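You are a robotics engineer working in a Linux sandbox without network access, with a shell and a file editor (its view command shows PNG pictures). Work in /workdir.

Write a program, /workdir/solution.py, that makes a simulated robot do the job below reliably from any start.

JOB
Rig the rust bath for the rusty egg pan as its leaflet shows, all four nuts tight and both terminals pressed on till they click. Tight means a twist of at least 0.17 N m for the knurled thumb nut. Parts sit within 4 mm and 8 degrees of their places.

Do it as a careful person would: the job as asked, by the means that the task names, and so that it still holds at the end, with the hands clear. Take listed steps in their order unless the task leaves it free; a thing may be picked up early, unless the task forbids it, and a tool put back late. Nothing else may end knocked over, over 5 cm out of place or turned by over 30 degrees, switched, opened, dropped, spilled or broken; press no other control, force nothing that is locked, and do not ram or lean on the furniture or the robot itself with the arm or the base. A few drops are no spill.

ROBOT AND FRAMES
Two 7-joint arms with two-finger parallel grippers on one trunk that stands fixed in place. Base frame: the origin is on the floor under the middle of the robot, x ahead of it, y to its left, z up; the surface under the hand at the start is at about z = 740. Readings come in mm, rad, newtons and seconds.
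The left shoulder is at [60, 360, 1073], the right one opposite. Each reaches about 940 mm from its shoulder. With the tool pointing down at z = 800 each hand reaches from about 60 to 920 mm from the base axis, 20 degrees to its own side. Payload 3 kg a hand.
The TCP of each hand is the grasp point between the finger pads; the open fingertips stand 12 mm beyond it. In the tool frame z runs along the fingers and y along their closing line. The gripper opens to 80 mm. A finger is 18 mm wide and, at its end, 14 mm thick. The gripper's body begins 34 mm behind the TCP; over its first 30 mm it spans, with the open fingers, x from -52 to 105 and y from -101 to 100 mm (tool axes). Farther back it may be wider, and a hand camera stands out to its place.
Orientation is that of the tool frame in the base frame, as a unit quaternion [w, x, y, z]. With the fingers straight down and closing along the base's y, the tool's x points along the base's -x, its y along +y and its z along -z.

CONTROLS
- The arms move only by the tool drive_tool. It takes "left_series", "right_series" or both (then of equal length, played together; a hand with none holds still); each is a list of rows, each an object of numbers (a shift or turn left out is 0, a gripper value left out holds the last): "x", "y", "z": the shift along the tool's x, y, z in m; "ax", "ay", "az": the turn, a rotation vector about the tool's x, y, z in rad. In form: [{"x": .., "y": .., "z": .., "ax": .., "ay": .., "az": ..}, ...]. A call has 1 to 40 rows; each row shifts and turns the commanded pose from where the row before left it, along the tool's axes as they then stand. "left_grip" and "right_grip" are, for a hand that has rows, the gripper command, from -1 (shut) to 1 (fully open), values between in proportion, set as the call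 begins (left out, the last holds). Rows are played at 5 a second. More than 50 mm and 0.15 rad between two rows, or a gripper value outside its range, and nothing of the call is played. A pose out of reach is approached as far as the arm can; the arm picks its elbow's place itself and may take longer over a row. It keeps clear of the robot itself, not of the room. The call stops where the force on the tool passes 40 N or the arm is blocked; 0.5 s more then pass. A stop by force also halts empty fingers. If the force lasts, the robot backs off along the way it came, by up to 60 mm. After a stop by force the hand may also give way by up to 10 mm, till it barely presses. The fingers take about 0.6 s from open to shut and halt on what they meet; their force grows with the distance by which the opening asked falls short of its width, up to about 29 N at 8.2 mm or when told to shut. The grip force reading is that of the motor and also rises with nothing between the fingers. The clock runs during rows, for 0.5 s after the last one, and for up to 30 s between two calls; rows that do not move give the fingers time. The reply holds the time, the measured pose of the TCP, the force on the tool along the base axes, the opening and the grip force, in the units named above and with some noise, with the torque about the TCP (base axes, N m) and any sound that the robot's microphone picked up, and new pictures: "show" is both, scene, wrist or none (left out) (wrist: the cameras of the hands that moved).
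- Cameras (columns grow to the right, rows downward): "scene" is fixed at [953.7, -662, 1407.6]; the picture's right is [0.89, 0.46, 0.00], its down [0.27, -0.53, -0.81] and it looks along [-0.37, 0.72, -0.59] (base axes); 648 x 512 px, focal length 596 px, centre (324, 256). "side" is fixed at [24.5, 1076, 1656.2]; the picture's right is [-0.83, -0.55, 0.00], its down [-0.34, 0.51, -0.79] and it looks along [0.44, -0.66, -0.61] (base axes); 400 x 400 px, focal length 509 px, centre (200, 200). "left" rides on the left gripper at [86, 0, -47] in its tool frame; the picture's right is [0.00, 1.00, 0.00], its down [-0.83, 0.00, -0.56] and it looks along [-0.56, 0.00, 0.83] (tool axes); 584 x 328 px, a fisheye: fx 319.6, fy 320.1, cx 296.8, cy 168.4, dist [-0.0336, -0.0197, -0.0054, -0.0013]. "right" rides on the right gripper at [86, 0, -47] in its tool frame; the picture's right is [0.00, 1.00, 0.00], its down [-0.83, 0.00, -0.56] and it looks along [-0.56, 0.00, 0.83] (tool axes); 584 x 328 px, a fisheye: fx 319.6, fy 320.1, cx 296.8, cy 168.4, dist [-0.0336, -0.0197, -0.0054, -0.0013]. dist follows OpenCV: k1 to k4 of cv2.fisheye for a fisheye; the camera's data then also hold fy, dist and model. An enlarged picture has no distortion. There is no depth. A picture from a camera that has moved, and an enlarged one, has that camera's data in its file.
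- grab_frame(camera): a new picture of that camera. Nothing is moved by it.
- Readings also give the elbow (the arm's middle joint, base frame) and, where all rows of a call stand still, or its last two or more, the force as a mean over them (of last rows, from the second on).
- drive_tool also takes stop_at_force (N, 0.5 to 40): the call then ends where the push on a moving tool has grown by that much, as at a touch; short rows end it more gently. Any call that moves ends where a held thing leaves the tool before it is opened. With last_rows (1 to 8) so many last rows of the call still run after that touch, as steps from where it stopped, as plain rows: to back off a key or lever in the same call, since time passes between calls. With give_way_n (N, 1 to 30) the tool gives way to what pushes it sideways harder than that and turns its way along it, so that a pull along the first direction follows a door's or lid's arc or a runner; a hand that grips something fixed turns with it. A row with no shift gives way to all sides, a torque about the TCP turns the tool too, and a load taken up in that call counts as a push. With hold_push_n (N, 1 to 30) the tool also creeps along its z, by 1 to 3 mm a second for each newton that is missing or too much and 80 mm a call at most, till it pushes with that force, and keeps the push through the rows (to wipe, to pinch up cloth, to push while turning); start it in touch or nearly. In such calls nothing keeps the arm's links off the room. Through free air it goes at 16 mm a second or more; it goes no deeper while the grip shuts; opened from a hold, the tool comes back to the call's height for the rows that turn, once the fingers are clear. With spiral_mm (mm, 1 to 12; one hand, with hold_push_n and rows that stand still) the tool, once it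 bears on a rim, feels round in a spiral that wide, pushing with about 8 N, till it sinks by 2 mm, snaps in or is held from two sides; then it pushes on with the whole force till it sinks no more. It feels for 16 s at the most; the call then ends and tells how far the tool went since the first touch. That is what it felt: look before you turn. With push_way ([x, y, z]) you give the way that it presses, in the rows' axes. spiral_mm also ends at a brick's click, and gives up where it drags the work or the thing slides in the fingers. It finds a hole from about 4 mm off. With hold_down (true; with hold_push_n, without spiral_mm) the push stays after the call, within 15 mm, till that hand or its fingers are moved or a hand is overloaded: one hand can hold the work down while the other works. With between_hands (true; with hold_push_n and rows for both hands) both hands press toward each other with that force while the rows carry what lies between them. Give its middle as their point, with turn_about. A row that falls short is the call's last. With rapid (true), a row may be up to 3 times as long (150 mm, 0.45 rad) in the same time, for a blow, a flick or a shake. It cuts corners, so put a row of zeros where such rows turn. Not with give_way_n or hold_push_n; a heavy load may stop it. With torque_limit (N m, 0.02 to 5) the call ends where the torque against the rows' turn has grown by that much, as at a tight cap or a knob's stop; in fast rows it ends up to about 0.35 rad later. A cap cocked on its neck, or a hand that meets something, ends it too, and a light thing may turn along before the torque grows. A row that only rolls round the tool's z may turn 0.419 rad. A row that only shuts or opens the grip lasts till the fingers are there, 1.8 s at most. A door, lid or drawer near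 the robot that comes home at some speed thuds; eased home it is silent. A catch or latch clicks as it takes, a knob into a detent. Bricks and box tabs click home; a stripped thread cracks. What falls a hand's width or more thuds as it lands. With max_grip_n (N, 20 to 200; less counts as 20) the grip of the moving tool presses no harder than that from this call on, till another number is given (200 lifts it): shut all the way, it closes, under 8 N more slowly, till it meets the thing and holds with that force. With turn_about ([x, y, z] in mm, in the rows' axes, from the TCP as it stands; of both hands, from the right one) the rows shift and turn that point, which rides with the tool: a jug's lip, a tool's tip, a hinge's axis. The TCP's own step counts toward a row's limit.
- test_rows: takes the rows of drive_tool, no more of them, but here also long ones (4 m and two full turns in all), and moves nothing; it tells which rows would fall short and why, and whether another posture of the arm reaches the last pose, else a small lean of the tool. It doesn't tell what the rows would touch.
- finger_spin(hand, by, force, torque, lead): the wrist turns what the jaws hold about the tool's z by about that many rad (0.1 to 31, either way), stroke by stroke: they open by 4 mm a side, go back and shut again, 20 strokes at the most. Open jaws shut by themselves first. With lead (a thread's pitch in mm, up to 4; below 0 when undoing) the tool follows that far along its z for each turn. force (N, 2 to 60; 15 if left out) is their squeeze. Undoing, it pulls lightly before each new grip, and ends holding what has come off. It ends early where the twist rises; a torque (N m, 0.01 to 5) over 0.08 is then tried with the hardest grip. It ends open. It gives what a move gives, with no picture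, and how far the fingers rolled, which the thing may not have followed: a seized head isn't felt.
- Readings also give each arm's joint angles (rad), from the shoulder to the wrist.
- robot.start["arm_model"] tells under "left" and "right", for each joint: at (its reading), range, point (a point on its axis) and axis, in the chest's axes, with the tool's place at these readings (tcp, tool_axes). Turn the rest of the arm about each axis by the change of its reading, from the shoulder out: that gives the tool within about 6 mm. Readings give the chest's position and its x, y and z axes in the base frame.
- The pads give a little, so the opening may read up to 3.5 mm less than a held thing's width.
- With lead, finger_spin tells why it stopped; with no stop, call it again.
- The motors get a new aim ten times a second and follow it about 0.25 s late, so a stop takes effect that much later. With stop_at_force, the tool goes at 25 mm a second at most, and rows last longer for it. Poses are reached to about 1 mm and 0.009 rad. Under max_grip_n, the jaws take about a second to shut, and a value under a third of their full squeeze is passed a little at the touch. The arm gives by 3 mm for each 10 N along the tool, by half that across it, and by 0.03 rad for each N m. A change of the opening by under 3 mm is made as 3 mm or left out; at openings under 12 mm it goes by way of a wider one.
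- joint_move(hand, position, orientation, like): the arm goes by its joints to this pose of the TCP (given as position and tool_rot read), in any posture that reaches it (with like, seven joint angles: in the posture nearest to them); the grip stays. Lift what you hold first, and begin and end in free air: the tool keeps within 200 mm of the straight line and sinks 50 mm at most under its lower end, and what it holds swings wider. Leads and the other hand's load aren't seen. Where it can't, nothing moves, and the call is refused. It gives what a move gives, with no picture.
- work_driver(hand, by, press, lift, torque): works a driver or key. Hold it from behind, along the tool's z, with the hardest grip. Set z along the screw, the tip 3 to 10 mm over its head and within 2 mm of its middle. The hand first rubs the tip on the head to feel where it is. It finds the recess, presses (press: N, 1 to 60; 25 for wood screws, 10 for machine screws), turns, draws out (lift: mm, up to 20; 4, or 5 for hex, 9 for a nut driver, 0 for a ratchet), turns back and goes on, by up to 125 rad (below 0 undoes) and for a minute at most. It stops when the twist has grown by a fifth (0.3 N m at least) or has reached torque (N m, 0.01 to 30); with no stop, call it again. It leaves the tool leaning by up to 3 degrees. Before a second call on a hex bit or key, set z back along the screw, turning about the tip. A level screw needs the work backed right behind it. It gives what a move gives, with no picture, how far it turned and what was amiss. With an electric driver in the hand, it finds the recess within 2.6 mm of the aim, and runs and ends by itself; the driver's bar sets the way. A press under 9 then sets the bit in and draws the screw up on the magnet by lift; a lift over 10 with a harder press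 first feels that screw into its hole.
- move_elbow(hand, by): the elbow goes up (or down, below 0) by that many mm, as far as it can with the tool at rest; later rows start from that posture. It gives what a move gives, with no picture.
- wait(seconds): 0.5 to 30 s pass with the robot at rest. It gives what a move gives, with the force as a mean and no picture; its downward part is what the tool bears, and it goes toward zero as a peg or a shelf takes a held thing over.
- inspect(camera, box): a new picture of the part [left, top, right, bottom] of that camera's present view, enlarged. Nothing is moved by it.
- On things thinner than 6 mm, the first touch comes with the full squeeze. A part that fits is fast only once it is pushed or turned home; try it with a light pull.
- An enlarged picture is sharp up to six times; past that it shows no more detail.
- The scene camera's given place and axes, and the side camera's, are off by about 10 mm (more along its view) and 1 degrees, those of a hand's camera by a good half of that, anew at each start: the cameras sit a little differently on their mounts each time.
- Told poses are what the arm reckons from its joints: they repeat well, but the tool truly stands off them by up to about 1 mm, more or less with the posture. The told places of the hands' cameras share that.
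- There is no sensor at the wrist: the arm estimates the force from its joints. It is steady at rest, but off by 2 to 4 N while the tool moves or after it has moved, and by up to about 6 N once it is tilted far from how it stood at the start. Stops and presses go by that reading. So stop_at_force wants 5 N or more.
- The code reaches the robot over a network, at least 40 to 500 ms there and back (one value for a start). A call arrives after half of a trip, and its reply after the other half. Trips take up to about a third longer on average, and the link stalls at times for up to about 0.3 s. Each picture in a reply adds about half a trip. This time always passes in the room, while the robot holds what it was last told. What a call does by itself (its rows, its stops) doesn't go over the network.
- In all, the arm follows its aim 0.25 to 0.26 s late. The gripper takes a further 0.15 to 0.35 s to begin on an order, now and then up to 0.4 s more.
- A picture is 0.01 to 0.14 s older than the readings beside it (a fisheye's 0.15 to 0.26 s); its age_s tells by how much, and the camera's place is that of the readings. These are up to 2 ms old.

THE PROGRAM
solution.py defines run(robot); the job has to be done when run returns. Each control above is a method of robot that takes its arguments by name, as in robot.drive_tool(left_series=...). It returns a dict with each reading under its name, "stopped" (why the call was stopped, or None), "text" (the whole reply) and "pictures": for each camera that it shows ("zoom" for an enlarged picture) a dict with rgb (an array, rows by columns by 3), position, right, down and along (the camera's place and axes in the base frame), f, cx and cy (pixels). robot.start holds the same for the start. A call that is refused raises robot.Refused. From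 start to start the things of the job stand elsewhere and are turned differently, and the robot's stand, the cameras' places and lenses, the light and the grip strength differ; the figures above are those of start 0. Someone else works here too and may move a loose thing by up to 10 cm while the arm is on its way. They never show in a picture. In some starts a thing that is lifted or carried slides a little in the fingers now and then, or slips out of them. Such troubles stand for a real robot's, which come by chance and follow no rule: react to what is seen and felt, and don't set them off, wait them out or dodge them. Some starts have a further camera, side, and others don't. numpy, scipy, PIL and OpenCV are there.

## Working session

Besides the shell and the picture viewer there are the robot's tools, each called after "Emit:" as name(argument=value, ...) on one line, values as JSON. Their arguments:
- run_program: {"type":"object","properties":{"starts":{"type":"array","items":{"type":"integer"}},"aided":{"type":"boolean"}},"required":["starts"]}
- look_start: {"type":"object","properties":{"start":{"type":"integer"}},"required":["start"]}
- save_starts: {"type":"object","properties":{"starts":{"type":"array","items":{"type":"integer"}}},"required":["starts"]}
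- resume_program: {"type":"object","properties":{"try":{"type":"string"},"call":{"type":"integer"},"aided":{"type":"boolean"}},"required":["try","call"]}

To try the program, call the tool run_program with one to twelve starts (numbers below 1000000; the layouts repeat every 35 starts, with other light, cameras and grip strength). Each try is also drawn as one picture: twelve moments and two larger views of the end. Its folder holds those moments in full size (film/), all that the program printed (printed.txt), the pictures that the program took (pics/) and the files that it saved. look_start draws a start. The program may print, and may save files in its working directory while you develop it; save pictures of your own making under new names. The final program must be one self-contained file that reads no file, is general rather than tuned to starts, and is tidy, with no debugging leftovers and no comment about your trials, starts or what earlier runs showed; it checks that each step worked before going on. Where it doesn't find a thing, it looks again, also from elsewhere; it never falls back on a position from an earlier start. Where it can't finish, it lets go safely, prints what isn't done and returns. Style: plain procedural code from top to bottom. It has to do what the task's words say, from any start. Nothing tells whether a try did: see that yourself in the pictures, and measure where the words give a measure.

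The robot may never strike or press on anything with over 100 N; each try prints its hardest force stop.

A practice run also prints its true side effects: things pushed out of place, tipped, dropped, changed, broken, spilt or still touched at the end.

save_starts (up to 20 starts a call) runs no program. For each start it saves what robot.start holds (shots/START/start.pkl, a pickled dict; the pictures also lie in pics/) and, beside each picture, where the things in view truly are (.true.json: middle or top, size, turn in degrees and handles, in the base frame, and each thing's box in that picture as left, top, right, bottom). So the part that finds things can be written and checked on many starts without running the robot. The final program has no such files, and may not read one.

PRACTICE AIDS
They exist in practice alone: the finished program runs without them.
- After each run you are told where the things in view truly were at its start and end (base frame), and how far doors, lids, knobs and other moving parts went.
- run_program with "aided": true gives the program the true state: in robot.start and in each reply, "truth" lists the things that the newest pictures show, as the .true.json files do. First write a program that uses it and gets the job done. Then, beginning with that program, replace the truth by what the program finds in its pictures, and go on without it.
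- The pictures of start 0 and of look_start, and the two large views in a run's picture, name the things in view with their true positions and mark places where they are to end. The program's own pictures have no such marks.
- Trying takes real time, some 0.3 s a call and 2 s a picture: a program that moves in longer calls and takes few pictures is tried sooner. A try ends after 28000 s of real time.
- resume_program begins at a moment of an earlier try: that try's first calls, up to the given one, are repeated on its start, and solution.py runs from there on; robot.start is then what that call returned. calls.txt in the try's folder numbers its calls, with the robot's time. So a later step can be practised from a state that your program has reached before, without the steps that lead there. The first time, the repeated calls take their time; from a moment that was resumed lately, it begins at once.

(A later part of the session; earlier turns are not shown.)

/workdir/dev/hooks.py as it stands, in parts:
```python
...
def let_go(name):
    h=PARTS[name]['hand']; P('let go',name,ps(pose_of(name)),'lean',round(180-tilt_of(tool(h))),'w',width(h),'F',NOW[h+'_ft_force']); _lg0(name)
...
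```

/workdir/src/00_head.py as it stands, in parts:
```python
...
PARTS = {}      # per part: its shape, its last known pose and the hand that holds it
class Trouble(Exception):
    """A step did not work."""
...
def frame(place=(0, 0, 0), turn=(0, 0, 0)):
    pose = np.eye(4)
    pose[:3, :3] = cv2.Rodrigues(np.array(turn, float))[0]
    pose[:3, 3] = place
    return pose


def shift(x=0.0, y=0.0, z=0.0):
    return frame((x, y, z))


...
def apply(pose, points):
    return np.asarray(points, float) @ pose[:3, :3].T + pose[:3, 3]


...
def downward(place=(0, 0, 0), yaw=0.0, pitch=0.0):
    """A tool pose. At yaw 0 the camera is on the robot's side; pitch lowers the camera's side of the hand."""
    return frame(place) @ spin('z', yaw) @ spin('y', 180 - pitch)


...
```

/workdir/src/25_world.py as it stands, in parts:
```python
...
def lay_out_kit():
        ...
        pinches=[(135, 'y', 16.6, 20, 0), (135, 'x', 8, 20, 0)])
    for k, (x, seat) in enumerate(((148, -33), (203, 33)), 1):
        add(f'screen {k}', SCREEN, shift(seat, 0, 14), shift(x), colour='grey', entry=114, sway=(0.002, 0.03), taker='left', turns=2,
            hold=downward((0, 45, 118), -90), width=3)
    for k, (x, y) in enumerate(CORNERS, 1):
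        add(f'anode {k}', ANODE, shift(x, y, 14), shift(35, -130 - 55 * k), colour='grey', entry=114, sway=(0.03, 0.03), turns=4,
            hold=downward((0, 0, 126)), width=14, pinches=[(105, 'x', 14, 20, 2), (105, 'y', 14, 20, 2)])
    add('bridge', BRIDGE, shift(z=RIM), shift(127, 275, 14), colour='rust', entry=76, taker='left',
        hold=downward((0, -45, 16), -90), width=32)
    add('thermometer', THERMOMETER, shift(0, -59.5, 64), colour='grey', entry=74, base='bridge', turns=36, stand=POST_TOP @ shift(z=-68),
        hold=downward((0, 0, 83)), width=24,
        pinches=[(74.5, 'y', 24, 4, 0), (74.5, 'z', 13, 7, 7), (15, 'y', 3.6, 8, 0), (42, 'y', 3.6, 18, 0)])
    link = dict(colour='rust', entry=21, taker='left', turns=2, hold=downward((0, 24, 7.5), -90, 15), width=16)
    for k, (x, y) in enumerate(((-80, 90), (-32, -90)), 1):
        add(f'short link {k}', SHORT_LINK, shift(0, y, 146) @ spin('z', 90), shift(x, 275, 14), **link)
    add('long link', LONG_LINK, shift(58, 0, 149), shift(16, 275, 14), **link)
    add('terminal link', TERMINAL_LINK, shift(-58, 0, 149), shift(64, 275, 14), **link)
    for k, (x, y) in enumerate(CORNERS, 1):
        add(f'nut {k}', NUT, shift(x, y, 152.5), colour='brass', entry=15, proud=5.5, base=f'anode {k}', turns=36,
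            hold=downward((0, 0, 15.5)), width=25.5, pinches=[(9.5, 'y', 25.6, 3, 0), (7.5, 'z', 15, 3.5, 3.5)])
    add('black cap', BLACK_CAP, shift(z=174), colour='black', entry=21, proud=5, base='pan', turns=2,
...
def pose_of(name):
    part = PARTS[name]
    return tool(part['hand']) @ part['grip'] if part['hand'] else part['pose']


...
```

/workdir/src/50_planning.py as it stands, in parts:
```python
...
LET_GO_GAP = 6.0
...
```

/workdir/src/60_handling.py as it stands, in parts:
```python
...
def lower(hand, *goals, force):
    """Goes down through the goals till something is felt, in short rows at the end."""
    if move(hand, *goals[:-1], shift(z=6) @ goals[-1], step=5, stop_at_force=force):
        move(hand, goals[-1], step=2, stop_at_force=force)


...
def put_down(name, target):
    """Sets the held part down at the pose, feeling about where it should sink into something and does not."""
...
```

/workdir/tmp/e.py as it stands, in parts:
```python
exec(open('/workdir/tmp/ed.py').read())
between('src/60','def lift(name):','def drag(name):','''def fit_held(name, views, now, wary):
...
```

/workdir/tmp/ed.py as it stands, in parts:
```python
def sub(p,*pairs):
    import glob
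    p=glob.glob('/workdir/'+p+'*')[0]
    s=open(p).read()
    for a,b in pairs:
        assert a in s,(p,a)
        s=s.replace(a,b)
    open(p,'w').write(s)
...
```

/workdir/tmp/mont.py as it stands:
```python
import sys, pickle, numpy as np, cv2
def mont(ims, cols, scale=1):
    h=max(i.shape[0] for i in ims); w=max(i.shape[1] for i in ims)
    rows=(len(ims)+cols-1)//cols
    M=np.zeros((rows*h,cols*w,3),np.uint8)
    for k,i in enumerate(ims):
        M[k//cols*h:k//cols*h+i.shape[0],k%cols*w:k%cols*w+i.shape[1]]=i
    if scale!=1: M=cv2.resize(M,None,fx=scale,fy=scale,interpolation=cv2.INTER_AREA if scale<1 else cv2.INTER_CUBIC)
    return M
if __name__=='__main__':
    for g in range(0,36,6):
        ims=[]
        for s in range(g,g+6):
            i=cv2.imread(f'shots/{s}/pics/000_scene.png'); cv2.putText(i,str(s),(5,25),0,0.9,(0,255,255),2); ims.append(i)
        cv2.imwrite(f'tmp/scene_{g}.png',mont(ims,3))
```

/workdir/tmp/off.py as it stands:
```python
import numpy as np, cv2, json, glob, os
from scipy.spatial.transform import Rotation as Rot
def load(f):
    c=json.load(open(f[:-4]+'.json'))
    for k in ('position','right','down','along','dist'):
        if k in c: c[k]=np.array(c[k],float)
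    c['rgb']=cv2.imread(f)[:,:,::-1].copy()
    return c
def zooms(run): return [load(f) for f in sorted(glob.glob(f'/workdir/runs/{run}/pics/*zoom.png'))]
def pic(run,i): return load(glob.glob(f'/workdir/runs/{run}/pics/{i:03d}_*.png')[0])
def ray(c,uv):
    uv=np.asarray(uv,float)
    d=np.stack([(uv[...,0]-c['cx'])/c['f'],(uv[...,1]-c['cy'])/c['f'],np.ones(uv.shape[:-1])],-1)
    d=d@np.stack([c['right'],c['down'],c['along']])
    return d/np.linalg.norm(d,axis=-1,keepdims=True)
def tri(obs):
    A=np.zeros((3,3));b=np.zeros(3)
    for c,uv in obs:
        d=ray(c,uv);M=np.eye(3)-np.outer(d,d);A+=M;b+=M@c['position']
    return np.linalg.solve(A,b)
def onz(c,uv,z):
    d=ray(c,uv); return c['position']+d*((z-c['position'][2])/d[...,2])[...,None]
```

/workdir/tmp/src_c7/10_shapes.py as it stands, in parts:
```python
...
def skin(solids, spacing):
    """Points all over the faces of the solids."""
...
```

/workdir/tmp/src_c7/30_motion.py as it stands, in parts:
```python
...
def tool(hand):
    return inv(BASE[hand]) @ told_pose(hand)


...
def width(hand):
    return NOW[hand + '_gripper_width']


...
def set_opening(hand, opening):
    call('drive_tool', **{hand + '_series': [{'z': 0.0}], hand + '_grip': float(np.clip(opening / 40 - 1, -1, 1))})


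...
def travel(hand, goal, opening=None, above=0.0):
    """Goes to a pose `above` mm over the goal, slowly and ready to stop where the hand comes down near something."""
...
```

```bash
cd /workdir && cat src/55_locating* src/60_handling*
```

```text
# ---------------------------------------------------------------- looking for the parts

def middle_and_size(name, pose):
    points = apply(pose, PARTS[name]['shape']['edges'][:, 0])
    return (points.min(0) + points.max(0)) / 2, norm(np.ptp(points, axis=0))


def look_at(hand, name, pose):
    middle, size = middle_and_size(name, pose)
    return look(hand, middle, size + 50)


def close_ups(hand, name, pose):
    """Two pictures from different sides of the place where the part is thought to be."""
    place = apply(pose, heart_of(name))
    size = 2 * norm(PARTS[name]['shape']['edges'][:, 0] - heart_of(name), axis=1).max() + 40
    poses = np.array([viewpoint(place, max(190, size) + more, yaw, pitch)
                      for more in (0, 50, 110, 180) for yaw in range(0, 360, 20) for pitch in (0, -16)])
    eyes = (poses @ TOLD_CAMERA)[:, :3, 3]
    ways = unit(eyes - place)
    marks = place + [[x, y, 4] for x in (-9, 0, 9) for y in (-9, 0, 9)]
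    others = solids_of(other for other in PARTS if other != name and other not in loose_parts())
    covered = hidden(np.tile(marks, (len(poses), 1)), np.repeat(eyes, len(marks), axis=0), others, 3).reshape(len(poses), -1).mean(1)
    costs = awkwardness(hand, poses, [80], room_in(swollen(height_map(name), 10) + 15)) + norm(eyes - place, axis=1) / 60 + 8 * covered
    views, missed = [], []
    for _ in range(2):
        best = first_reachable(hand, poses, costs, missed)
        if best is None:
            raise Trouble(f'the {hand} hand cannot get a view of the {name}')
        travel(hand, poses[best], opening=80)
        views.append(look(hand, place, size))
        costs = costs + 12 * np.abs(ways @ ways[best] - 0.65)
    call('move_elbow', hand=hand, by=300)
    return views


def survey(yaws):
    """Pictures of all the board from above."""
    views = []
    for hand in ('left', 'right'):
        for x, y in ((-90, 140), (160, 140), (160, 290), (-90, 290)):
            poses = np.array([viewpoint((x, SIDE[hand] * y, 0), 380, -SIDE[hand] * yaw, pitch) for pitch in (-32, -18, 0) for yaw in yaws])
            best = first_reachable(hand, poses, np.arange(len(poses)), [])
            if best is not None:
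                travel(hand, poses[best], opening=80)
                views.append(look(hand))
    return views


def sightings(name, views):
    """Rough poses of what looks like the part in the views, the likeliest first."""
    scored = []
    for view in views:
        for place in blobs(view, name):
            cues = [cue_for(view, name)]
            pose = likely_poses(name, [view], cues, place)[0]
            scored.append((overlap(name, [view], cues, pose) * (1 if in_picture(view, project(view, place), 25) else 0.5), pose))
    found = []
    for score, pose in sorted(scored, key=lambda entry: -entry[0]):
        if score > 0.15 and all(norm(apply(pose, heart_of(name)) - apply(other, heart_of(name))) > 19 for other in found):
            found.append(pose)
    return found


def guesses_for(name):
    """Where to look for the part: where it was last, then wherever a survey shows its like. Notes the other loose parts too."""
    if PARTS[name]['pose'] is not None:
        yield PARTS[name]['pose']
    for yaws in ((90, 140, 30), (20, 160, 90)):
        views, seen = survey(yaws), {}
        for other in [name] + [loose for loose in loose_parts() if loose != name]:
            kind = other.rstrip(' 1234')
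            if kind not in seen:
                seen[kind] = sightings(other, views)
                if other == name:
                    guesses = seen[kind][:5]
            PARTS[other]['pose'] = seen[kind].pop(0) if seen[kind] else None
        yield from guesses
    yield PARTS[name]['stand']


def examine(name, guess):
    """Looks closely at a small or strayed part. Gives its pose, or None where it isn't there."""
    part = PARTS[name]
    place = apply(guess, heart_of(name))
    part['taker'] = 'left' if apply(BASE['right'], place)[1] > 150 else 'right'
    views = close_ups(part['taker'], name, guess)
    if tilt_of(guess) < 10 and min(norm(guess[:3, 3] - home[:3, 3]) for home in (part['stand'], on_tank(part['seat']))) < 10:
        pose, quality = refined(name, views, guess)
        if quality > 0.45 and tilt_of(pose) < 10 and dot_agreement(name, views, pose) >= 0 and not unrest(name, pose):
            return pose
    pose, cover, quality = search_pose(name, views, place)
    if norm(apply(pose, heart_of(name)) - place) > 14 and cover > 0.3:
        pose, cover, quality = search_pose(name, close_ups(part['taker'], name, pose), apply(pose, heart_of(name)))
    return pose if cover > 0.3 and quality > 0.4 else None


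def locate(name):
    part = PARTS[name]
    for guess in guesses_for(name):
        pose = examine(name, guess)
        if pose is not None:
            break
    else:
        part['pose'] = None
        raise Trouble(f'the {name} was not found')
    part['pose'] = pose
    for other in loose_parts():
        if other != name and PARTS[other]['pose'] is not None and norm(
                apply(PARTS[other]['pose'], heart_of(other)) - apply(pose, heart_of(name))) < 13:
            PARTS[other]['pose'] = None


def measure_post():
    pose, quality = fit_part('post', close_ups('right', 'post', POST_TOP), POST_TOP, (2, 2, 1, 0, 0, 0))
    if quality > 0.35:
        PARTS['post']['pose'] = pose
        for name in loose_parts():
            PARTS[name]['stand'] = pose @ inv(POST_TOP) @ PARTS[name]['stand']
# ---------------------------------------------------------------- taking parts and setting them down

def lower(hand, *goals, force):
    """Goes down through the goals till something is felt, in short rows at the end."""
    if move(hand, *goals[:-1], shift(z=6) @ goals[-1], step=5, stop_at_force=force):
        move(hand, goals[-1], step=2, stop_at_force=force)


def grasp(name, hold, size, opening):
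    part = PARTS[name]
    hand = part['taker']
    travel(hand, part['pose'] @ hold, opening, above=35)
    pivot = frame(apply(part['pose'], heart_of(name))) if part['small'] else part['pose']
    pose, quality = fit_part(name, [look(hand)], part['pose'], (1.5, 1.5, 0.2, *np.divide(part['sway'], 3), 0.015), pivot=pivot)
    if 0 < quality < 0.25:
        raise Trouble(f'the {name} is no longer where it was')
    goal = pose @ hold
    must_move(hand, shift(z=25) @ goal, goal, step=8, stop_at_force=10)
    set_opening(hand, 0)
    if abs(width(hand) - size) > 2.5:
        set_opening(hand, opening)
        raise Trouble(f'the {name} is not between the fingers')
    miss = (inv(tool(hand)) @ goal)[:3, 3] * [1, 0, 1]
    part.update(hand=hand, size=size, grip=frame(miss) @ inv(hold), pose=pose)


def fit_held(name, views, now, wary):
    """Measures how the part sits in the tool at `now`; if wary, also where it has slid or swung between the pads."""
    part = PARTS[name]
    spread = (1.5, 0.3, 1, 0.004, 0.03, 0.004) if part['small'] else (3, 0.4, 3, 0.004, 0.05, 0.004)
    pose, quality = fit_part(name, views, now @ part['grip'], spread, pivot=now)
    down = unit(-now[2, :3] * [1, 0, 1])
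    slips = [frame(length * down) for length in (4, 8, 13, 19, 26)]
    slips += [shift(4 * x, 0, 4 * z) for x, z in ((1, 0), (-1, 0), (0, 1), (0, -1))] + [spin('y', angle) for angle in (-12, -6, 6, 12)]
    if wary and quality < 0.75:
        best = max((fit_part(name, views, now @ slip @ part['grip'], spread, pivot=now) for slip in slips), key=lambda fit: fit[1])
        if best[1] > max(quality + 0.1, 0.45):
            pose, quality = best
    if quality > 0.25:
        part['grip'] = inv(now) @ pose


def regauge(name):
    """Measures the grip with the hand's own camera."""
    hand = PARTS[name]['hand']
    fit_held(name, [look(hand)], tool(hand), True)


def lift(name):
    """Lifts the part. Where it slides far in the fingers, it is set back."""
    part = PARTS[name]
    hand, pose, taken = part['hand'], part['pose'], part['grip']
    start = aimed(hand)
    must_move(hand, frame(45 * (pose[:3, 2] if tilt_of(pose) < 10 else np.array([0, 0, 1]))) @ start, step=15)
    regauge(name)
    if abs(width(hand) - part['size']) > 2.5 or norm((part['grip'] - taken)[:3, 3]) > 12:
        lower(hand, shift(z=-3) @ start, force=7)
        let_go(name)
        raise Trouble(f'the {name} slid in the fingers')


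def drag(name):
    """Draws a part that the fingers can't get round into the open, with the shut fingertips on its top."""
    hand = PARTS[name]['taker']
    start, way = plan_drag(name)
    travel(hand, start, opening=0, above=15)
    if move(hand, shift(z=-6) @ start, step=3, stop_at_force=5):
        raise Trouble(f'the {name} is no longer where it was')
    pressed = shift(z=-2) @ tool(hand)
    move(hand, pressed, frame(way) @ pressed, step=4)
    must_move(hand, shift(z=40) @ aimed(hand), step=15)
    PARTS[name]['pose'] = frame(way) @ PARTS[name]['pose']


def let_go(name):
    part = PARTS[name]
    hand, pose = part['hand'], pose_of(name)
    clear = shift(z=60) @ aimed(hand)
    set_opening(hand, part['size'] + LET_GO_GAP)
    part.update(hand=None, pose=pose)
    # After a press the commanded pose lies deep, and the first move falls short.
    if not move(hand, clear, step=15):
        must_move(hand, clear, step=15)


def put_down(name, target):
    """Sets the held part down at the pose, feeling about where it should sink into something and does not."""
    part = PARTS[name]
    hand = part['hand']
    points = apply(target, skin(part['shape']['solids'], 4))
    above = 8 - min(0, over(points, height_map()).min())
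    travel(hand, target @ inv(part['grip']), above=above)
    regauge(name)
    goal = target @ inv(part['grip'])
    across = np.append(unit(goal[:2, 1]), 0)
    for along, aside in ((0, 0), (3, 0), (-3, 0), (0, 3), (0, -3), (6, 0), (-6, 0), (3, 3), (-3, 3), (3, -3), (-3, -3)):
        off = frame(along * np.cross(across, (0, 0, 1)) + aside * across)
        must_move(hand, shift(z=above) @ off @ goal, step=10)
        lower(hand, shift(z=-1.5) @ off @ goal, force=7)
        if goal[2, 3] + 4 < tool(hand)[2, 3] < goal[2, 3] + above - 20:
            lower(hand, off @ goal, force=16)
        if tool(hand)[2, 3] < goal[2, 3] + max(9, above / 4):
            return let_go(name)
        must_move(hand, at_height(aimed(hand), goal[2, 3] + above), step=10)
    raise Trouble(f'the {name} does not go down where it is to stand')


def lay_aside(name):
    """Sets the held part down on a free spot, as it is held."""
    pose = pose_of(name)
    points = apply(pose, skin(PARTS[name]['shape']['solids'], 4))
    foot = np.append(points[:, :2].mean(0), points[:, 2].min())
    others = [apply(PARTS[other]['pose'], heart_of(other)) for other in loose_parts() if PARTS[other]['pose'] is not None]
    spot = max((spot for spot in ROOMY_SPOTS if spot[2] == 0), key=lambda spot: min([norm(other - spot) for other in others] + [60]))
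    put_down(name, frame(spot - foot) @ pose)


# ---------------------------------------------------------------- seating parts on the tank

def registered(view):
    """The view with the arm's error taken out, by where it shows the tank."""
    tank, _ = fit_part('tank', [view], PARTS['tank']['pose'], (0.8, 0.8, 0.8, 0, 0, 0.003), (2.5, 1.5, 1, 1), on_tank(shift(z=RIM)))
    error = on_tank(inv(tank))
    return dict(view, pose=error @ view['pose'], error=error)


def watch_tank(hand):
    """Puts the idle hand where its camera sees the work on the tank."""
    for yaw in (65, 80, 95):
        goal = on_tank(viewpoint((0, 0, 185), 400, -SIDE[hand] * yaw, 25))
        if norm(aimed(hand)[:3, 3] - goal[:3, 3]) < 5:
            return
        if reachable(hand, *route(hand, aimed(hand), goal)):
            return travel(hand, goal, opening=80)
    raise Trouble(f'the {hand} hand cannot get a view of the tank')


def work_views(name, hand):
    """The working hand's picture and, for a large part, the idle hand's."""
    views = [look(hand)] + ([] if PARTS[name]['small'] else [look_at(OTHER[hand], name, pose_of(name))])
    return [registered(view) for view in views]


def gauge(name, wary):
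    """Measures the grip over the tank. Gives the views and the arm's error against the tank."""
    hand = PARTS[name]['hand']
    views = work_views(name, hand)
    fit_held(name, views, views[0]['error'] @ tool(hand), wary)
    return views, views[0]['error']


def refit(name, views):
    """Measures anew where a seated part stands in its play. Gives how it is off its seat."""
    part = PARTS[name]
    pose, quality = fit_part(name, views, part['pose'], (0.5, 0.5, 0.2, 0.006, 0.006, 0.01), (3, 2, 1, 1))
    if quality > 0.3:
        part['pose'] = pose
    return part['pose'] @ inv(on_tank(part['seat']))


def way_in(name, seat, views):
    """The poses that the part has to pass, from just over its seat down."""
    part = PARTS[name]
    if part['base']:
        seat = frame(apply(refit(part['base'], views), seat[:3, 3]) - seat[:3, 3]) @ seat
    hover = shift(z=part['entry']) @ seat
    if name != 'bridge':
        return [hover, seat]
    handle = apply(PARTS['tank']['pose'], (0, 0, 188))
    hover = shift(*(apply(refit('pan', views), handle) - handle)[:2]) @ hover
    return [hover, shift(z=-25) @ hover, shift(z=25) @ seat, seat]


def line_up(name, seat):
    """Brings the held part over its seat. Gives the tool's goals from there down."""
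    part = PARTS[name]
    hand = part['hand']
    for k in range(4):
        views, error = gauge(name, k == 0)
        poses = [inv(error) @ pose for pose in way_in(name, seat, views)]
        off = apart(part['shape'], pose_of(name), at_height(poses[0], pose_of(name)[2, 3]))
        must_move(hand, poses[0] @ inv(part['grip']), step=10)
        if off < 4:
            break
    steady = aimed(hand)
    steady[:3, 3] = -tool(hand)[:3, :3] @ part['grip'][:3, 3]
    return [frame(pose[:3, 3]) @ steady for pose in poses]


def lower_onto(name, target):
    """Lowers the held part into its seat, but for the way that it is screwed or pressed. Gives the seat as it now stands."""
    part = PARTS[name]
    hand, proud, seat = part['hand'], part['proud'], inv(PARTS['tank']['pose']) @ target
    for forces in ((8, 14), (14, 18, 18)):
        travel(hand, on_tank(seat) @ inv(part['grip']), above=part['entry'] + 16)
        if not part['small']:
            watch_tank(OTHER[hand])
        for force in forces:
            goals = line_up(name, on_tank(seat))
            lower(hand, *goals[:-1], shift(z=proud - 2.5) @ goals[-1], force=force)
            _, error = gauge(name, False)
            if is_home(name, error @ pose_of(name), on_tank(seat), proud):
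                return on_tank(seat)
            must_move(hand, at_height(aimed(hand), goals[0][2, 3]), step=10)
        follow_tank(hand)
    raise Trouble(f'the {name} does not go down onto its seat')


def screw_down(name):
    hand = PARTS[name]['hand']
    for _ in range(6):
        reply = call('finger_spin', hand=hand, by=31, force=15, torque=0.27, lead=1.0)
        AIM[hand] = told_pose(hand)
        if 'rose to the torque' in reply['text'] or 'shut on nothing' in reply['text']:
            break
    return 'rose to the torque' in reply['text']


def press_on(name):
    hand = PARTS[name]['hand']
    for force in (27, 30):
        call('drive_tool', **{hand + '_series': [{'z': 0.0}] * 15}, hold_push_n=force)
        AIM[hand] = told_pose(hand)
        if any('snap' in sound or 'click' in sound for sound in SOUNDS):
            return True
    return False


def is_home(name, pose, seat, proud):
    """Whether the part stands in its seat, but for `proud` mm."""
    part = PARTS[name]
    turn_free = part['turns'] > 4
    off = norm((pose - seat)[:2, 3]) + tilt_of(pose) / 2 if turn_free else apart(part['shape'], pose, at_height(seat, pose[2, 3]))
    return off < 4 and -2.5 < pose[2, 3] - seat[2, 3] < proud + 2


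def fasten(name, seat):
    """Makes the part fast on its seat, lets go of it and looks whether it sits there."""
    part = PARTS[name]
    hand = part['hand']
    fast = screw_down(name) if 'nut' in name else press_on(name) if 'cap' in name else True
    let_go(name)
    part['pose'] = seat
    pose, quality = fit_part(name, work_views(name, hand), seat, (1.5, 1.5, 1, 0.02, 0.02, 0.02))
    if not (fast and quality > 0.35 and is_home(name, pose, seat, 0)):
        raise Trouble(f'the {name} does not sit fast on its seat')
    part.update(pose=pose, done=True)
```

```bash
cd /workdir && cat src/70_job* dev/hooks.py dev/tail.py build.py; cat tmp/pl3.py tmp/pl2.py tmp/ed.py
```

```text
# ---------------------------------------------------------------- the job

def choose_hand(name):
    """Picks a hand that reaches both the rack and the seat of a large part."""
    part = PARTS[name]
    for hand, make_way in zip(hands_for(name), (watch_tank, park)):
        make_way(OTHER[hand])
        pick, put = part['stand'] @ part['hold'], on_tank(part['seat']) @ part['hold']
        if reachable(hand, *route(hand, aimed(hand), pick), shift(z=part['entry'] + 35) @ put, put):
            part['taker'] = hand
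            return
    raise Trouble(f'neither hand can carry the {name} to its seat')


def check_rack(name):
    """Looks whether a large part stands in its rack, and notes how."""
    part = PARTS[name]
    choose_hand(name)
    middle, size = middle_and_size(name, part['stand'])
    approach(part['taker'], viewpoint(middle, max(1.15 * size, 230), 0, -10), opening=80)
    pose, quality = fit_part(name, [look_at(part['taker'], name, part['stand'])], part['stand'],
                             (3, 3, 0.4, *part['sway'], 0.04), (6, 4, 3, 2, 1, 1))
    if quality > 0.35:
        part['pose'] = pose
    return quality > 0.35


def advance(name):
    """Takes the part one step nearer to its seat: into the open, to a better stand or onto the seat itself."""
    part = PARTS[name]
    if not part['small'] and check_rack(name):
        way = part['hold'], part['width'], part['width'] + 20, on_tank(part['seat']), True
    else:
        locate(name)
        way = plan(name, False) or plan(name, True)
    if way is None:
        return drag(name)
    hold, size, opening, target, is_seat = way
    grasp(name, hold, size, opening)
    if not is_seat:
        lift(name)
        return put_down(name, target)
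    seats = turned(on_tank(part['seat']), part['turns'])
    seat = min(seats, key=lambda seat: apart(part['shape'], seat, part['pose']))
    if not is_home(name, part['pose'], seat, part['proud'] + 1):
        SOUNDS.clear()
        lift(name)
        seat = lower_onto(name, target)
    fasten(name, seat)


def recover(name):
    """Gets the hand clear after a step that failed. A part that is still held goes back to where it was taken from."""
    part = PARTS[name]
    hand = part['taker']
    if part['hand'] and abs(width(hand) - part['size']) > 2.5:
        part['hand'] = None
    if not part['hand']:
        set_opening(hand, max(width(hand), part.get('size', 0)) + LET_GO_GAP)
    move(hand, shift(z=40) @ tool(hand), step=15)
    if part['hand']:
        try:
            put_down(name, part['pose'])
        except Trouble:
            if part['hand']:
                lay_aside(name)


def install(name):
    failures = 0
    for _ in range(14):
        try:
            advance(name)
        except Trouble as trouble:
            print(f'Trying again: {trouble}.')
            failures += 1
            recover(name)
        if PARTS[name]['done']:
            return
        if failures > 6:
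            break
    raise Trouble(f'the {name} could not be fitted')


def check_rig():
    """Looks the finished rig over from two sides."""
    views = []
    for yaw in (40, 130):
        approach('right', on_tank(viewpoint((0, 0, 140), 330, yaw, -5)), opening=80)
        views.append(registered(look('right')))
    for name, part in PARTS.items():
        if part['small'] or 'link' in name:
            pose, quality = fit_part(name, views, part['pose'], (1.5, 1.5, 1, 0.02, 0.02, 0.02))
            part['done'] = quality > 0.2 and is_home(name, pose, part['pose'], 0)


def stand_clear():
    """Lets go of whatever is still held, on the first thing that bears it, and takes the hands away."""
    for name, part in PARTS.items():
        if part['hand']:
            lower(part['hand'], at_height(aimed(part['hand']), 0), force=7)
            let_go(name)
    for hand in BASE:
        park(hand)


def run(robot):
    lay_out_kit()
    try:
        find_tank(robot)
        for name in [name for name, part in PARTS.items() if not part['done']]:
            if name == 'thermometer':
                measure_post()
            install(name)
        check_rig()
    except (Trouble, robot.Refused) as trouble:
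        print(f'Stopping: {trouble}.')
    try:
        stand_clear()
    except (Trouble, robot.Refused) as trouble:
        print(f'The hands are not all clear: {trouble}.')
    undone = [name for name, part in PARTS.items() if not part['done']]
    print('Not done: ' + ', '.join(undone) if undone else 'The rust bath is rigged.')


# ================= DEV HOOKS =================
import pickle as _pk, base64 as _b64, traceback as _tb, time as _time
np.set_printoptions(suppress=True, linewidth=200, precision=2)
_LOG = []; _N = [0]; _K = [0]
_STD = ('time_s', 'left_', 'right_', 'chest ')
_F = open('log.txt', 'w')
def P(*a):
    print(f'[{_N[0]}]', *a, file=_F, flush=True)
def SAY(*a):
    P(*a); print(f'[{_N[0]}]', *a)
def ps(T):
    return f'{np.round(T[:3,3],1)} {np.round(np.degrees(turn_of(T)),1)}'
_call0 = call
def call(control, **a):
    _N[0] += 1
    r = _call0(control, **a)
    rec = {k: v for k, v in r.items() if k not in ('pictures', 'text', 'truth')}
    rec['text'] = r.get('text')
    rec['pictures'] = {c: {k: v for k, v in p.items() if k != 'rgb'} for c, p in (r.get('pictures') or {}).items()}
    _LOG.append((_N[0], control, {k: v for k, v in a.items() if not k.endswith('series')}, rec))
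    extra = [l for l in (r.get('text') or '').split('\n') if l and not l.startswith(_STD) and 'joints allow' not in l and not l.startswith(('stops so far','hardest press')) and control!='move_elbow']
    if control not in ('inspect', 'test_rows', 'grab_frame') and extra and DEV.get('verbose', 1):
        P('  >', control, ' | '.join(extra).replace("the force on the tool changed by as much as was asked; the commanded pose now lies on the row's line, as far along as the tool got", 'touch')[:400])
    return r
def overlay(views, shape, pose, guess=None, tag=''):
    ims = []
    for view in views:
        img = view['rgb'][:, :, ::-1].copy()
        for T, col in ((guess, (255, 0, 255)), (pose, (0, 255, 0))):
            if T is None: continue
            e = visible_edges(view, shape, T)
            for u, v in project(view, apply(T, e[:, 0])):
                cv2.circle(img, (int(round(u * 8)), int(round(v * 8))), 7, col, -1, cv2.LINE_AA, 3)
        img = img[::-1, ::-1].copy()
        cv2.putText(img, f'{_N[0]} {tag}', (5, 20), 0, 0.6, (0, 255, 255), 2)
        ims.append(img)
    _K[0] += 1
    for i, img in enumerate(ims):
        cv2.imwrite(f'ov_{_N[0]:04d}_{_K[0]:03d}_{i}.jpg', img, [1, 88])
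def checkpoint(name):
    state = dict(AIM=AIM, BASE=BASE, MOUNT=MOUNT, TINT=TINT, NOW={k: v for k, v in NOW.items() if k not in ('truth', 'arm_model')},
                 PARTS={n: {k: v for k, v in p.items() if k not in ('shape', 'kind')} for n, p in PARTS.items()}, N=_N[0],
                 lens={h: {k: v for k, v in l.items() if k not in ('rgb', 'smooth')} for h, l in LINK['lens'].items()})
    _pk.dump(state, open(f'state_{name}.pkl', 'wb'))
    P('=== checkpoint', name, 't', NOW.get('time_s'))
def restore(robot):
    state = _pk.loads(_b64.b64decode(DEV['state']))
    AIM.update(state['AIM']); BASE.update(state['BASE']); MOUNT.update(state['MOUNT']); NOW.update(state['NOW'])
    if 'lay_out_kit' in globals(): lay_out_kit()
    for n, p in state['PARTS'].items():
        if n in PARTS:
            PARTS[n].update({k: p[k] for k in ('pose', 'hand', 'grip', 'size', 'done', 'taker') if k in p})
            if 'seated' in p: PARTS[n]['done'] = p['seated']
    for n in loose_parts(): PARTS[n]['stand'] = PARTS['post']['pose'] @ inv(POST_TOP) @ PARTS[n]['stand']
    TINT.update(state.get('TINT') or DEV['tint'])
    _N[0] = state['N']; LINK.update(robot=robot, lens=state['lens'])
    NOW.update({k: v for k, v in robot.start.items() if k != 'pictures'})
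def truth_of(name):
    """nearest true thing of that kind: centre in the tank frame by the true origin"""
    return None
if 'fit_part' in globals():
    _fp0 = fit_part
    def fit_part(name, views, guess, spread, *a, **k):
        import sys as _s
        T, q = _fp0(name, views, guess, spread, *a, **k)
        who = _s._getframe(1).f_code.co_name
        piv = k.get('pivot'); piv = guess if piv is None else piv
        if who == '<genexpr>': return T, q
        if who == 'fit_held': who = _s._getframe(3).f_code.co_name
        if who == 'refined' and _s._getframe(2).f_code.co_name != 'examine' or name == 'tank': return T, q
        if not DEV.get('quiet'):
            P(f'{who}: {name} q={q:.2f} {ps(T)} d={ps(inv(piv) @ T @ inv(guess) @ piv)}', *[ps(v['error']) for v in views if 'error' in v])
        if q < DEV.get('ovq', 0): overlay([among(v, name) for v in views], PARTS[name]['shape'], T, guess, f'{name} {q:.2f}')
        return T, q

_sp0 = search_pose
def search_pose(name, views, place):
    T, c, q = _sp0(name, views, place)
    P(f'search: {name} cover={c:.2f} q={q:.2f} heart={np.round(apply(T, heart_of(name)), 1)} axis={np.round(T[:3, 2], 2)} from={np.round(place)}')
    if DEV.get('ovs', 1): overlay([among(v, name) for v in views], PARTS[name]['shape'], T, None, f'{name} c{c:.2f} q{q:.2f}')
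    _pk.dump(dict(name=name, place=place, result=T, poses={n: (p['pose'], p['done']) for n, p in PARTS.items()},
                  views=[dict({k: x for k, x in v.items() if k != 'smooth'}, rgb=cv2.imencode('.png', v['rgb'])[1]) for v in views]), open(f'search_{_N[0]:04d}.pkl', 'wb'))
    return T, c, q
_si0 = sightings
def sightings(name, views):
    r = _si0(name, views)
    P('sightings', name, *[np.round(apply(T, heart_of(name))) for T in r])
    return r
_plan0=plan
def fit_held(name,views,now,wary,_f=fit_held):
    g=PARTS[name]['grip']; _f(name,views,now,wary); d=PARTS[name]['grip']@inv(g)
    if norm(d[:3,3])>2.5 or norm(turn_of(d))>.05: P('SLID',name,ps(d)); overlay([among(v, name) for v in views], PARTS[name]['shape'], now@PARTS[name]['grip'], now@g, f'{name} slid')
def plan(name,gap):
    t=_time.process_time(); w=_plan0(name,gap); part=PARTS[name]
    if not w: P('NO PLAN',name,gap)
    if w: P('PLAN',name,part['taker'],'size',w[1],'seat' if w[4] else np.round(w[3][:3,3]),'pick',ps(part['pose']@w[0]),'lean',round(180-tilt_of(part['pose']@w[0])),round(180-tilt_of(w[3]@w[0])),f'{_time.process_time()-t:.1f}s')
    return w
_pd0=plan_drag
def plan_drag(name):
    s,w=_pd0(name); P('DRAG',name,ps(s),'lean',round(180-tilt_of(s)),w); return s,w
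_lg0=let_go
def let_go(name):
    h=PARTS[name]['hand']; P('let go',name,ps(pose_of(name)),'lean',round(180-tilt_of(tool(h))),'w',width(h),'F',NOW[h+'_ft_force']); _lg0(name)
_adv0=advance
def advance(name):
    P('--- advance',name,'t',NOW['time_s'])
    try: _adv0(name)
    except Trouble as e: P('TROUBLE',e); raise
_ft0=follow_tank
def follow_tank(hand):
    _ft0(hand); P('follow_tank',ps(PARTS['tank']['pose']))
_in0=install
def install(name):
    _in0(name); checkpoint(name.replace(' ',''))


_run0 = run
def run(robot):
    t0 = _time.process_time()
    try:
        _run0(robot)
    except Exception:
        P(_tb.format_exc()); print(_tb.format_exc()[-300:])
    finally:
        P('end; cpu', round(_time.process_time() - t0, 1), 't', NOW.get('time_s'))
        _pk.dump(_LOG, open('log.pkl', 'wb'))
#!/usr/bin/env python3
"""build.py final | build.py dev [exp.py] [resume RUN STAGE] [k=v]"""
import sys, glob, base64, pickle
src = '\n\n'.join(open(f).read() for f in sorted(glob.glob('/workdir/src/*.py')))
a = sys.argv[1:]
if a[0] == 'dev':
    DEV = {}
    if 'resume' in a:
        i = a.index('resume'); run = sorted(glob.glob(f'/workdir/runs/{a[i+1]}*'))[-1]
        raw = open(glob.glob(f'{run}/**/state_{a[i+2]}.pkl', recursive=True)[0], 'rb').read()
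        DEV.update(state=base64.b64encode(raw).decode(), stage=a[i+2])
        if 'TINT' not in pickle.loads(raw):
            g = {}; exec(open('/workdir/tmp/lib.py').read(), g); r = a[i+1]
            g['state'](r, 'tank'); g['lay_out_kit'](); S = g['shots'](r); ns = sorted(S)
            DEV['tint'] = {h: [float(t) for t in g['board_tint'](h, [g['getview'](S, n) for n in k])] for h, k in (('left', ns[:4]), ('right', ns[4:8]))}
        print('try', run.split('/')[-1], 'call', pickle.loads(raw)['N'])
    DEV.update({s.split('=')[0]: eval(s.split('=')[1]) for s in a if '=' in s})
    src += open('/workdir/dev/hooks.py').read() + f'\nDEV = {DEV!r}\n'
    for s in a:
        if s.endswith('.py'): src += '\n' + open('/workdir/dev/' + s).read()
    src += open('/workdir/dev/tail.py').read()
compile(src, 'solution.py', 'exec')
open('/workdir/solution.py', 'w').write(src)
# planner harness from a search file: world(run, call)
exec(open('/workdir/tmp/lib.py').read())
def world(run,n):
    state(run,'bridge'); d,vs=load_search(rundir(run)+f'/search_{int(n):04d}.pkl'); PARTS[d['name']]['pose']=d['result']; PARTS[d['name']]['taker']='left' if apply(BASE['right'], d['place'])[1] > 150 else 'right'
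    return d['name']
def reachable(hand,*goals): return True
def route(*a): return []
def park(h): pass
def topview(name,tools=(),size=0,r=150,sc=1.7,txt=''):
    c=apply(PARTS[name]['pose'],heart_of(name))[:2]; H=height_map(); o=np.rint(c-MAP_CORNER).astype(int)
    h=H[o[1]-r:o[1]+r,o[0]-r:o[0]+r]; img=cv2.applyColorMap(np.clip((h+14)*1.7,0,255).astype(np.uint8),cv2.COLORMAP_TURBO)
    img=cv2.resize(img,None,fx=sc,fy=sc,interpolation=cv2.INTER_NEAREST)
    for T in tools:
        for s in moved(joined(both_fingers(FINGER,size),PALM),T)['solids'][:12]:
            p=skin([s],5)[:,:2]; cv2.polylines(img,[cv2.convexHull(np.rint((p-MAP_CORNER-o+r)*sc).astype(np.int32))],True,(255,255,255),1)
    img=img[::-1].copy(); cv2.putText(img,txt,(5,20),0,0.5,(255,255,255),2); return img
exec(open('/workdir/tmp/lib.py').read())
def world(run,stage):
    st=state(run,stage); lay_out_kit()
    for n,p in st['PARTS'].items():
        if n in PARTS: PARTS[n].update({k:p[k] for k in ('pose','done','taker','stand') if k in p})
    TINT.update(st.get('TINT',{}))
def sub(p,*pairs):
    import glob
    p=glob.glob('/workdir/'+p+'*')[0]
    s=open(p).read()
    for a,b in pairs:
        assert a in s,(p,a)
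        s=s.replace(a,b)
    open(p,'w').write(s)
def between(p,a,b,new):
    import glob
    p=glob.glob('/workdir/'+p+'*')[0]
    s=open(p).read(); i=s.index(a); j=s.index(b,i+1) if b else len(s)
    open(p,'w').write(s[:i]+new+s[j:])
```

```bash
cd /workdir && cat > tmp/e_c8a.py <<'EOF'
exec(open('/workdir/tmp/ed.py').read())
sub('src/60',
("""        raise Trouble(f'the {name} slid in the fingers')
""","""        raise Trouble(f'the {name} slid in the fingers')
    if not part['small']:
        # One camera sees too little of a large part to measure a small slide.
        part['grip'] = taken
"""),
("set_opening(hand, part['size'] + LET_GO_GAP)\n    part.update(hand=None","set_opening(hand, max(part['size'], width(hand)) + LET_GO_GAP)\n    part.update(hand=None"),
("""    pose = pose_of(name)
    points = apply(pose, skin(PARTS[name]['shape']['solids'], 4))
    foot =""","""    hand = PARTS[name]['hand']
    points = apply(pose_of(name), skin(PARTS[name]['shape']['solids'], 4))
    foot ="""),
("""    put_down(name, frame(spot - foot) @ pose)
""","""    goal = frame(spot - foot) @ tool(hand)
    travel(hand, goal, above=40)
    lower(hand, shift(z=-6) @ goal, force=7)
    let_go(name)
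"""))
sub('src/70',
("""    if part['hand'] and abs(width(hand) - part['size']) > 2.5:
        part['hand'] = None
    if not part['hand']:
""","""    if not part['hand'] or width(hand) < 0.5:
        part['hand'] = None
"""),
("""    failures = 0
    for _ in range(14):""","""    troubles = []
    for _ in range(16):"""),
("""            failures += 1
""","""            troubles.append(str(trouble))
"""),
("""        if failures > 6:
""","""        if any(troubles.count(trouble) > 3 for trouble in troubles):
"""))
sub('src/25',
("""        hold=downward((0, -45, 16), -90), width=32)""","""        hold=downward((0, -45, 16), -90), width=32, pinches=[(8, 'x', 32, 2, 40)])"""),
("""hold=downward((0, 24, 7.5), -90, 15), width=16)""","""hold=downward((0, 24, 7.5), -90, 15), width=16,
                pinches=[(3.3, 'x', 16, 0, 20)])"""))
EOF
python3 tmp/e_c8a.py; cat tmp/lib.py; cat tmp/mc.py; ls runs | tail -30
```

```text
# offline: load all src modules + drawing helpers
import sys,glob,os,json,pickle,time
sys.path.insert(0,'/workdir/tmp')
for _f in sorted(glob.glob('/workdir/src/*.py')): exec(compile(open(_f).read(),_f,'exec'))
from mont import mont
from off import load,zooms,pic
np.set_printoptions(suppress=True,linewidth=200,precision=2)
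def draw(view,shape,pose,img=None,sc=1,col=(0,255,0)):
    img=cv2.resize(view['rgb'][:,:,::-1].copy(),None,fx=sc,fy=sc,interpolation=cv2.INTER_CUBIC) if img is None else img
    for u,v in project(view,apply(pose,visible_edges(view,shape,pose)[:,0])):
        cv2.circle(img,(int(round(((u+.5)*sc-.5)*8)),int(round(((v+.5)*sc-.5)*8))),7,col,-1,cv2.LINE_AA,3)
    return img
def out(ims,cols,sc=1,name='a'): cv2.imwrite(f'/workdir/tmp/{name}.png',mont(ims,cols,sc))
def origin(s):
    b=[t for f in glob.glob(f'/workdir/shots/{s}/pics/000_*.true.json') for t in json.load(open(f))['things'] if 'bridge' in t['name']][0]['centre']
    return np.array([b[0]-127,b[1]-275,752])
def rundir(run): return sorted(glob.glob('/workdir/runs/'+('*' if run=='last' else run+'*')))[-1]
def shots(run):
    """call number -> (picture dict, readings)"""
    d=rundir(run); L=pickle.load(open(d+'/log.pkl','rb')); fs=sorted(glob.glob(d+'/pics/*_zoom.png'),key=lambda f:int(os.path.basename(f).split('_')[0]))
    R={};now={};k=0; fs=[f for f in fs if not os.path.basename(f).startswith('000_')]
    fs=fs[max(0,len(fs)-sum(c=='inspect' for _,c,_,_ in L)):]
    for n,c,a,r in L:
        now={**now,**r}
        if c=='inspect' and k<len(fs): R[n]=(fs[k],r['pictures']['zoom'],a['camera'],now); k+=1
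    return R
def state(run,name):
    st=pickle.load(open(rundir(run)+f'/state_{name}.pkl','rb'))
    for k in ('BASE','MOUNT','AIM','NOW'): globals()[k].update(st[k])
    return st
def getview(S,n):
    f,p,h,now=S[n]; NOW.update(now)
    return make_view(dict(p,rgb=cv2.imread(f)[:,:,::-1].copy()),h)
def show(v,txt='',img=None):
    i=(v['rgb'][::-1,::-1,::-1] if img is None else img[::-1,::-1]).copy(); cv2.putText(i,str(txt),(5,20),0,0.6,(0,255,255),2); return i
def plane(view,o,a,b,ra,rb,res,step=5,lab=10):
    s=np.arange(ra[0],ra[1],res)+res/2;t=np.arange(rb[1],rb[0],-res)-res/2
    P=np.array(o,float)+s[None,:,None]*np.array(a)+t[:,None,None]*np.array(b)
    uv=project(view,P).astype(np.float32)
    img=cv2.remap(view['rgb'][:,:,::-1].copy(),uv[...,0],uv[...,1],cv2.INTER_CUBIC)
    for k in np.arange(-1000,1000,step):
        c=int(round((k-ra[0])/res)); r=int(round((rb[1]-k)/res)); col=(0,255,255) if k%lab==0 else (255,255,255)
        if 0<=c<img.shape[1]:
            img[::5,c]=col
            if k%lab==0: cv2.putText(img,str(int(k)),(c+2,12),0,0.4,(0,255,0),1)
        if 0<=r<img.shape[0]:
            img[r,::5]=col
            if k%lab==0: cv2.putText(img,str(int(k)),(0,r-2),0,0.4,(0,255,0),1)
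    return img
def tri(obs):
    A=np.zeros((3,3));b=np.zeros(3)
    for v,uv in obs:
        d=rays(v,uv);M=np.eye(3)-np.outer(d,d);A+=M;b+=M@v['pose'][:3,3]
    return np.linalg.solve(A,b)
def fitdims(views,make,dims,pose,spread,dspread,reaches=(4,3,2,1.5,1,1)):
    """alternate pose fit and least squares on dims (edge points matched by index)"""
    dims=np.array(dims,float); sp=np.r_[spread,dspread]
    for reach in reaches:
        sh=make(*dims); F=[]
        for v in views:
            e=visible_edges(v,sh,pose)
            if len(e): F.append((v,e,search_edges(v,e,pose,reach)))
        def miss(y):
            T=pose@frame(y[:3],y[3:6]); s2=make(*(dims+y[6:])); r=[]
            for v,e,(sp_,ac,sc,w) in F:
                big=dict(v,blockers=[]); e2=visible_edges(big,s2,pose)
                d=((e[:,None,0]-e2[None,:,0])**2).sum(2)+((e[:,None,2:]-e2[None,:,2:])**2).sum((2,3))*4
                j=d.argmin(1); pts=np.where((d.min(1)<0.05)[:,None],e2[j,0],e[:,0])
                r.append(((project(v,apply(T,pts))-sp_)*ac).sum(1)/sc)
            return np.concatenate(r)
        w=np.concatenate([f[2][3] for f in F]); m=miss(sp*0)
        J=np.column_stack([(miss(np.eye(len(sp))[i]*sp[i]*.01)-m)*100 for i in range(len(sp))]); st=np.zeros(len(sp))
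        for soft in (.6,.4,.25,.15,.15):
            nz=max(soft*reach,.12); t=w/(1+((m+J@st)/nz)**2)**2/(3*nz)**2
            st=-np.linalg.solve(J.T@(J*t[:,None])+np.eye(len(sp)),J.T@(t*m))
        y=st*sp; pose=pose@frame(y[:3],y[3:6]); dims=dims+y[6:]
    return pose,dims
def ps(T): return f'{np.round(T[:3,3],1)} {np.round(np.degrees(turn_of(T)),1)}'
def load_search(f):
    d=pickle.load(open(f,'rb')); lay_out_kit()
    for n,(p,dn) in d['poses'].items():
        if n in PARTS: PARTS[n].update(pose=p,done=dn)
    vs=[]
    for v in d['views']:
        rgb=cv2.imdecode(v['rgb'],1); vs.append(dict(v,rgb=rgb,smooth=cv2.GaussianBlur(np.sqrt(rgb.astype(np.float32)/255+0.01),(0,0),1.0)))
    return d,vs
# Monte-Carlo of the planner over the board: mc.py name count seed
exec(open('/workdir/tmp/pl3.py').read())
name=sys.argv[1]; rng=np.random.default_rng(int(sys.argv[3])); state('025_start46','bridge'); rows=[]
B0={h:BASE[h].copy() for h in BASE}
while len(rows)<int(sys.argv[2]):
    lay_out_kit()
    for n,p in PARTS.items():
        if n==name: break
        if not p['done']: p.update(done=True,pose=p['seat'])
    org=rng.uniform((360,5),(560,205))
    for h in BASE: BASE[h]=shift(org[0],org[1],752)
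    part=PARTS[name]; side={'thermometer':spin('x',90),'black cap':spin('y',90)}.get(name,np.eye(4) if rng.random()<.7 else spin('x',90))
    body=skin(part['shape']['solids'],3); c=rng.uniform((-115,-415),(235,160))
    T=spin('z',rng.uniform(0,360))@side@frame(-heart_of(name)); T=shift(*c,-apply(T,body)[:,2].min())@T
    H=swollen(height_map(name),int(sys.argv[4]) if len(sys.argv)>4 else 8)
    if over(apply(T,body)*[1,1,0],H).min()<-1 or abs(c[0])<85 and abs(c[1])<125: continue
    part['pose']=T; part['taker']='left' if org[1]+c[1]>150 else 'right'
    t=time.time(); r='easy' if plan(name,False) else 'tight' if plan(name,True) else None
    if r is None:
        try: plan_drag(name); r='drag'
        except Trouble: r='NONE'
    rows.append((r,c,T,org))
    if r in('drag','NONE'): print(r,np.round(c),np.round(T[:3,2],2),np.round(org),flush=True)
import collections; print(name,collections.Counter(r[0] for r in rows))
pickle.dump(rows,open(f'/workdir/tmp/mc_{name[:3]}.pkl','wb'))
015_start6
015_start7
015_start8
015_start9
016_start4
017_start4
018_start4
019_start4
020_start4
021_start4
022_start0
022_start30
023_start0
023_start30
024_start35
024_start40
024_start43
024_start65
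025_start35
025_start36
025_start37
025_start38
025_start39
025_start41
025_start42
025_start43
025_start44
025_start45
025_start46
025_start65
```

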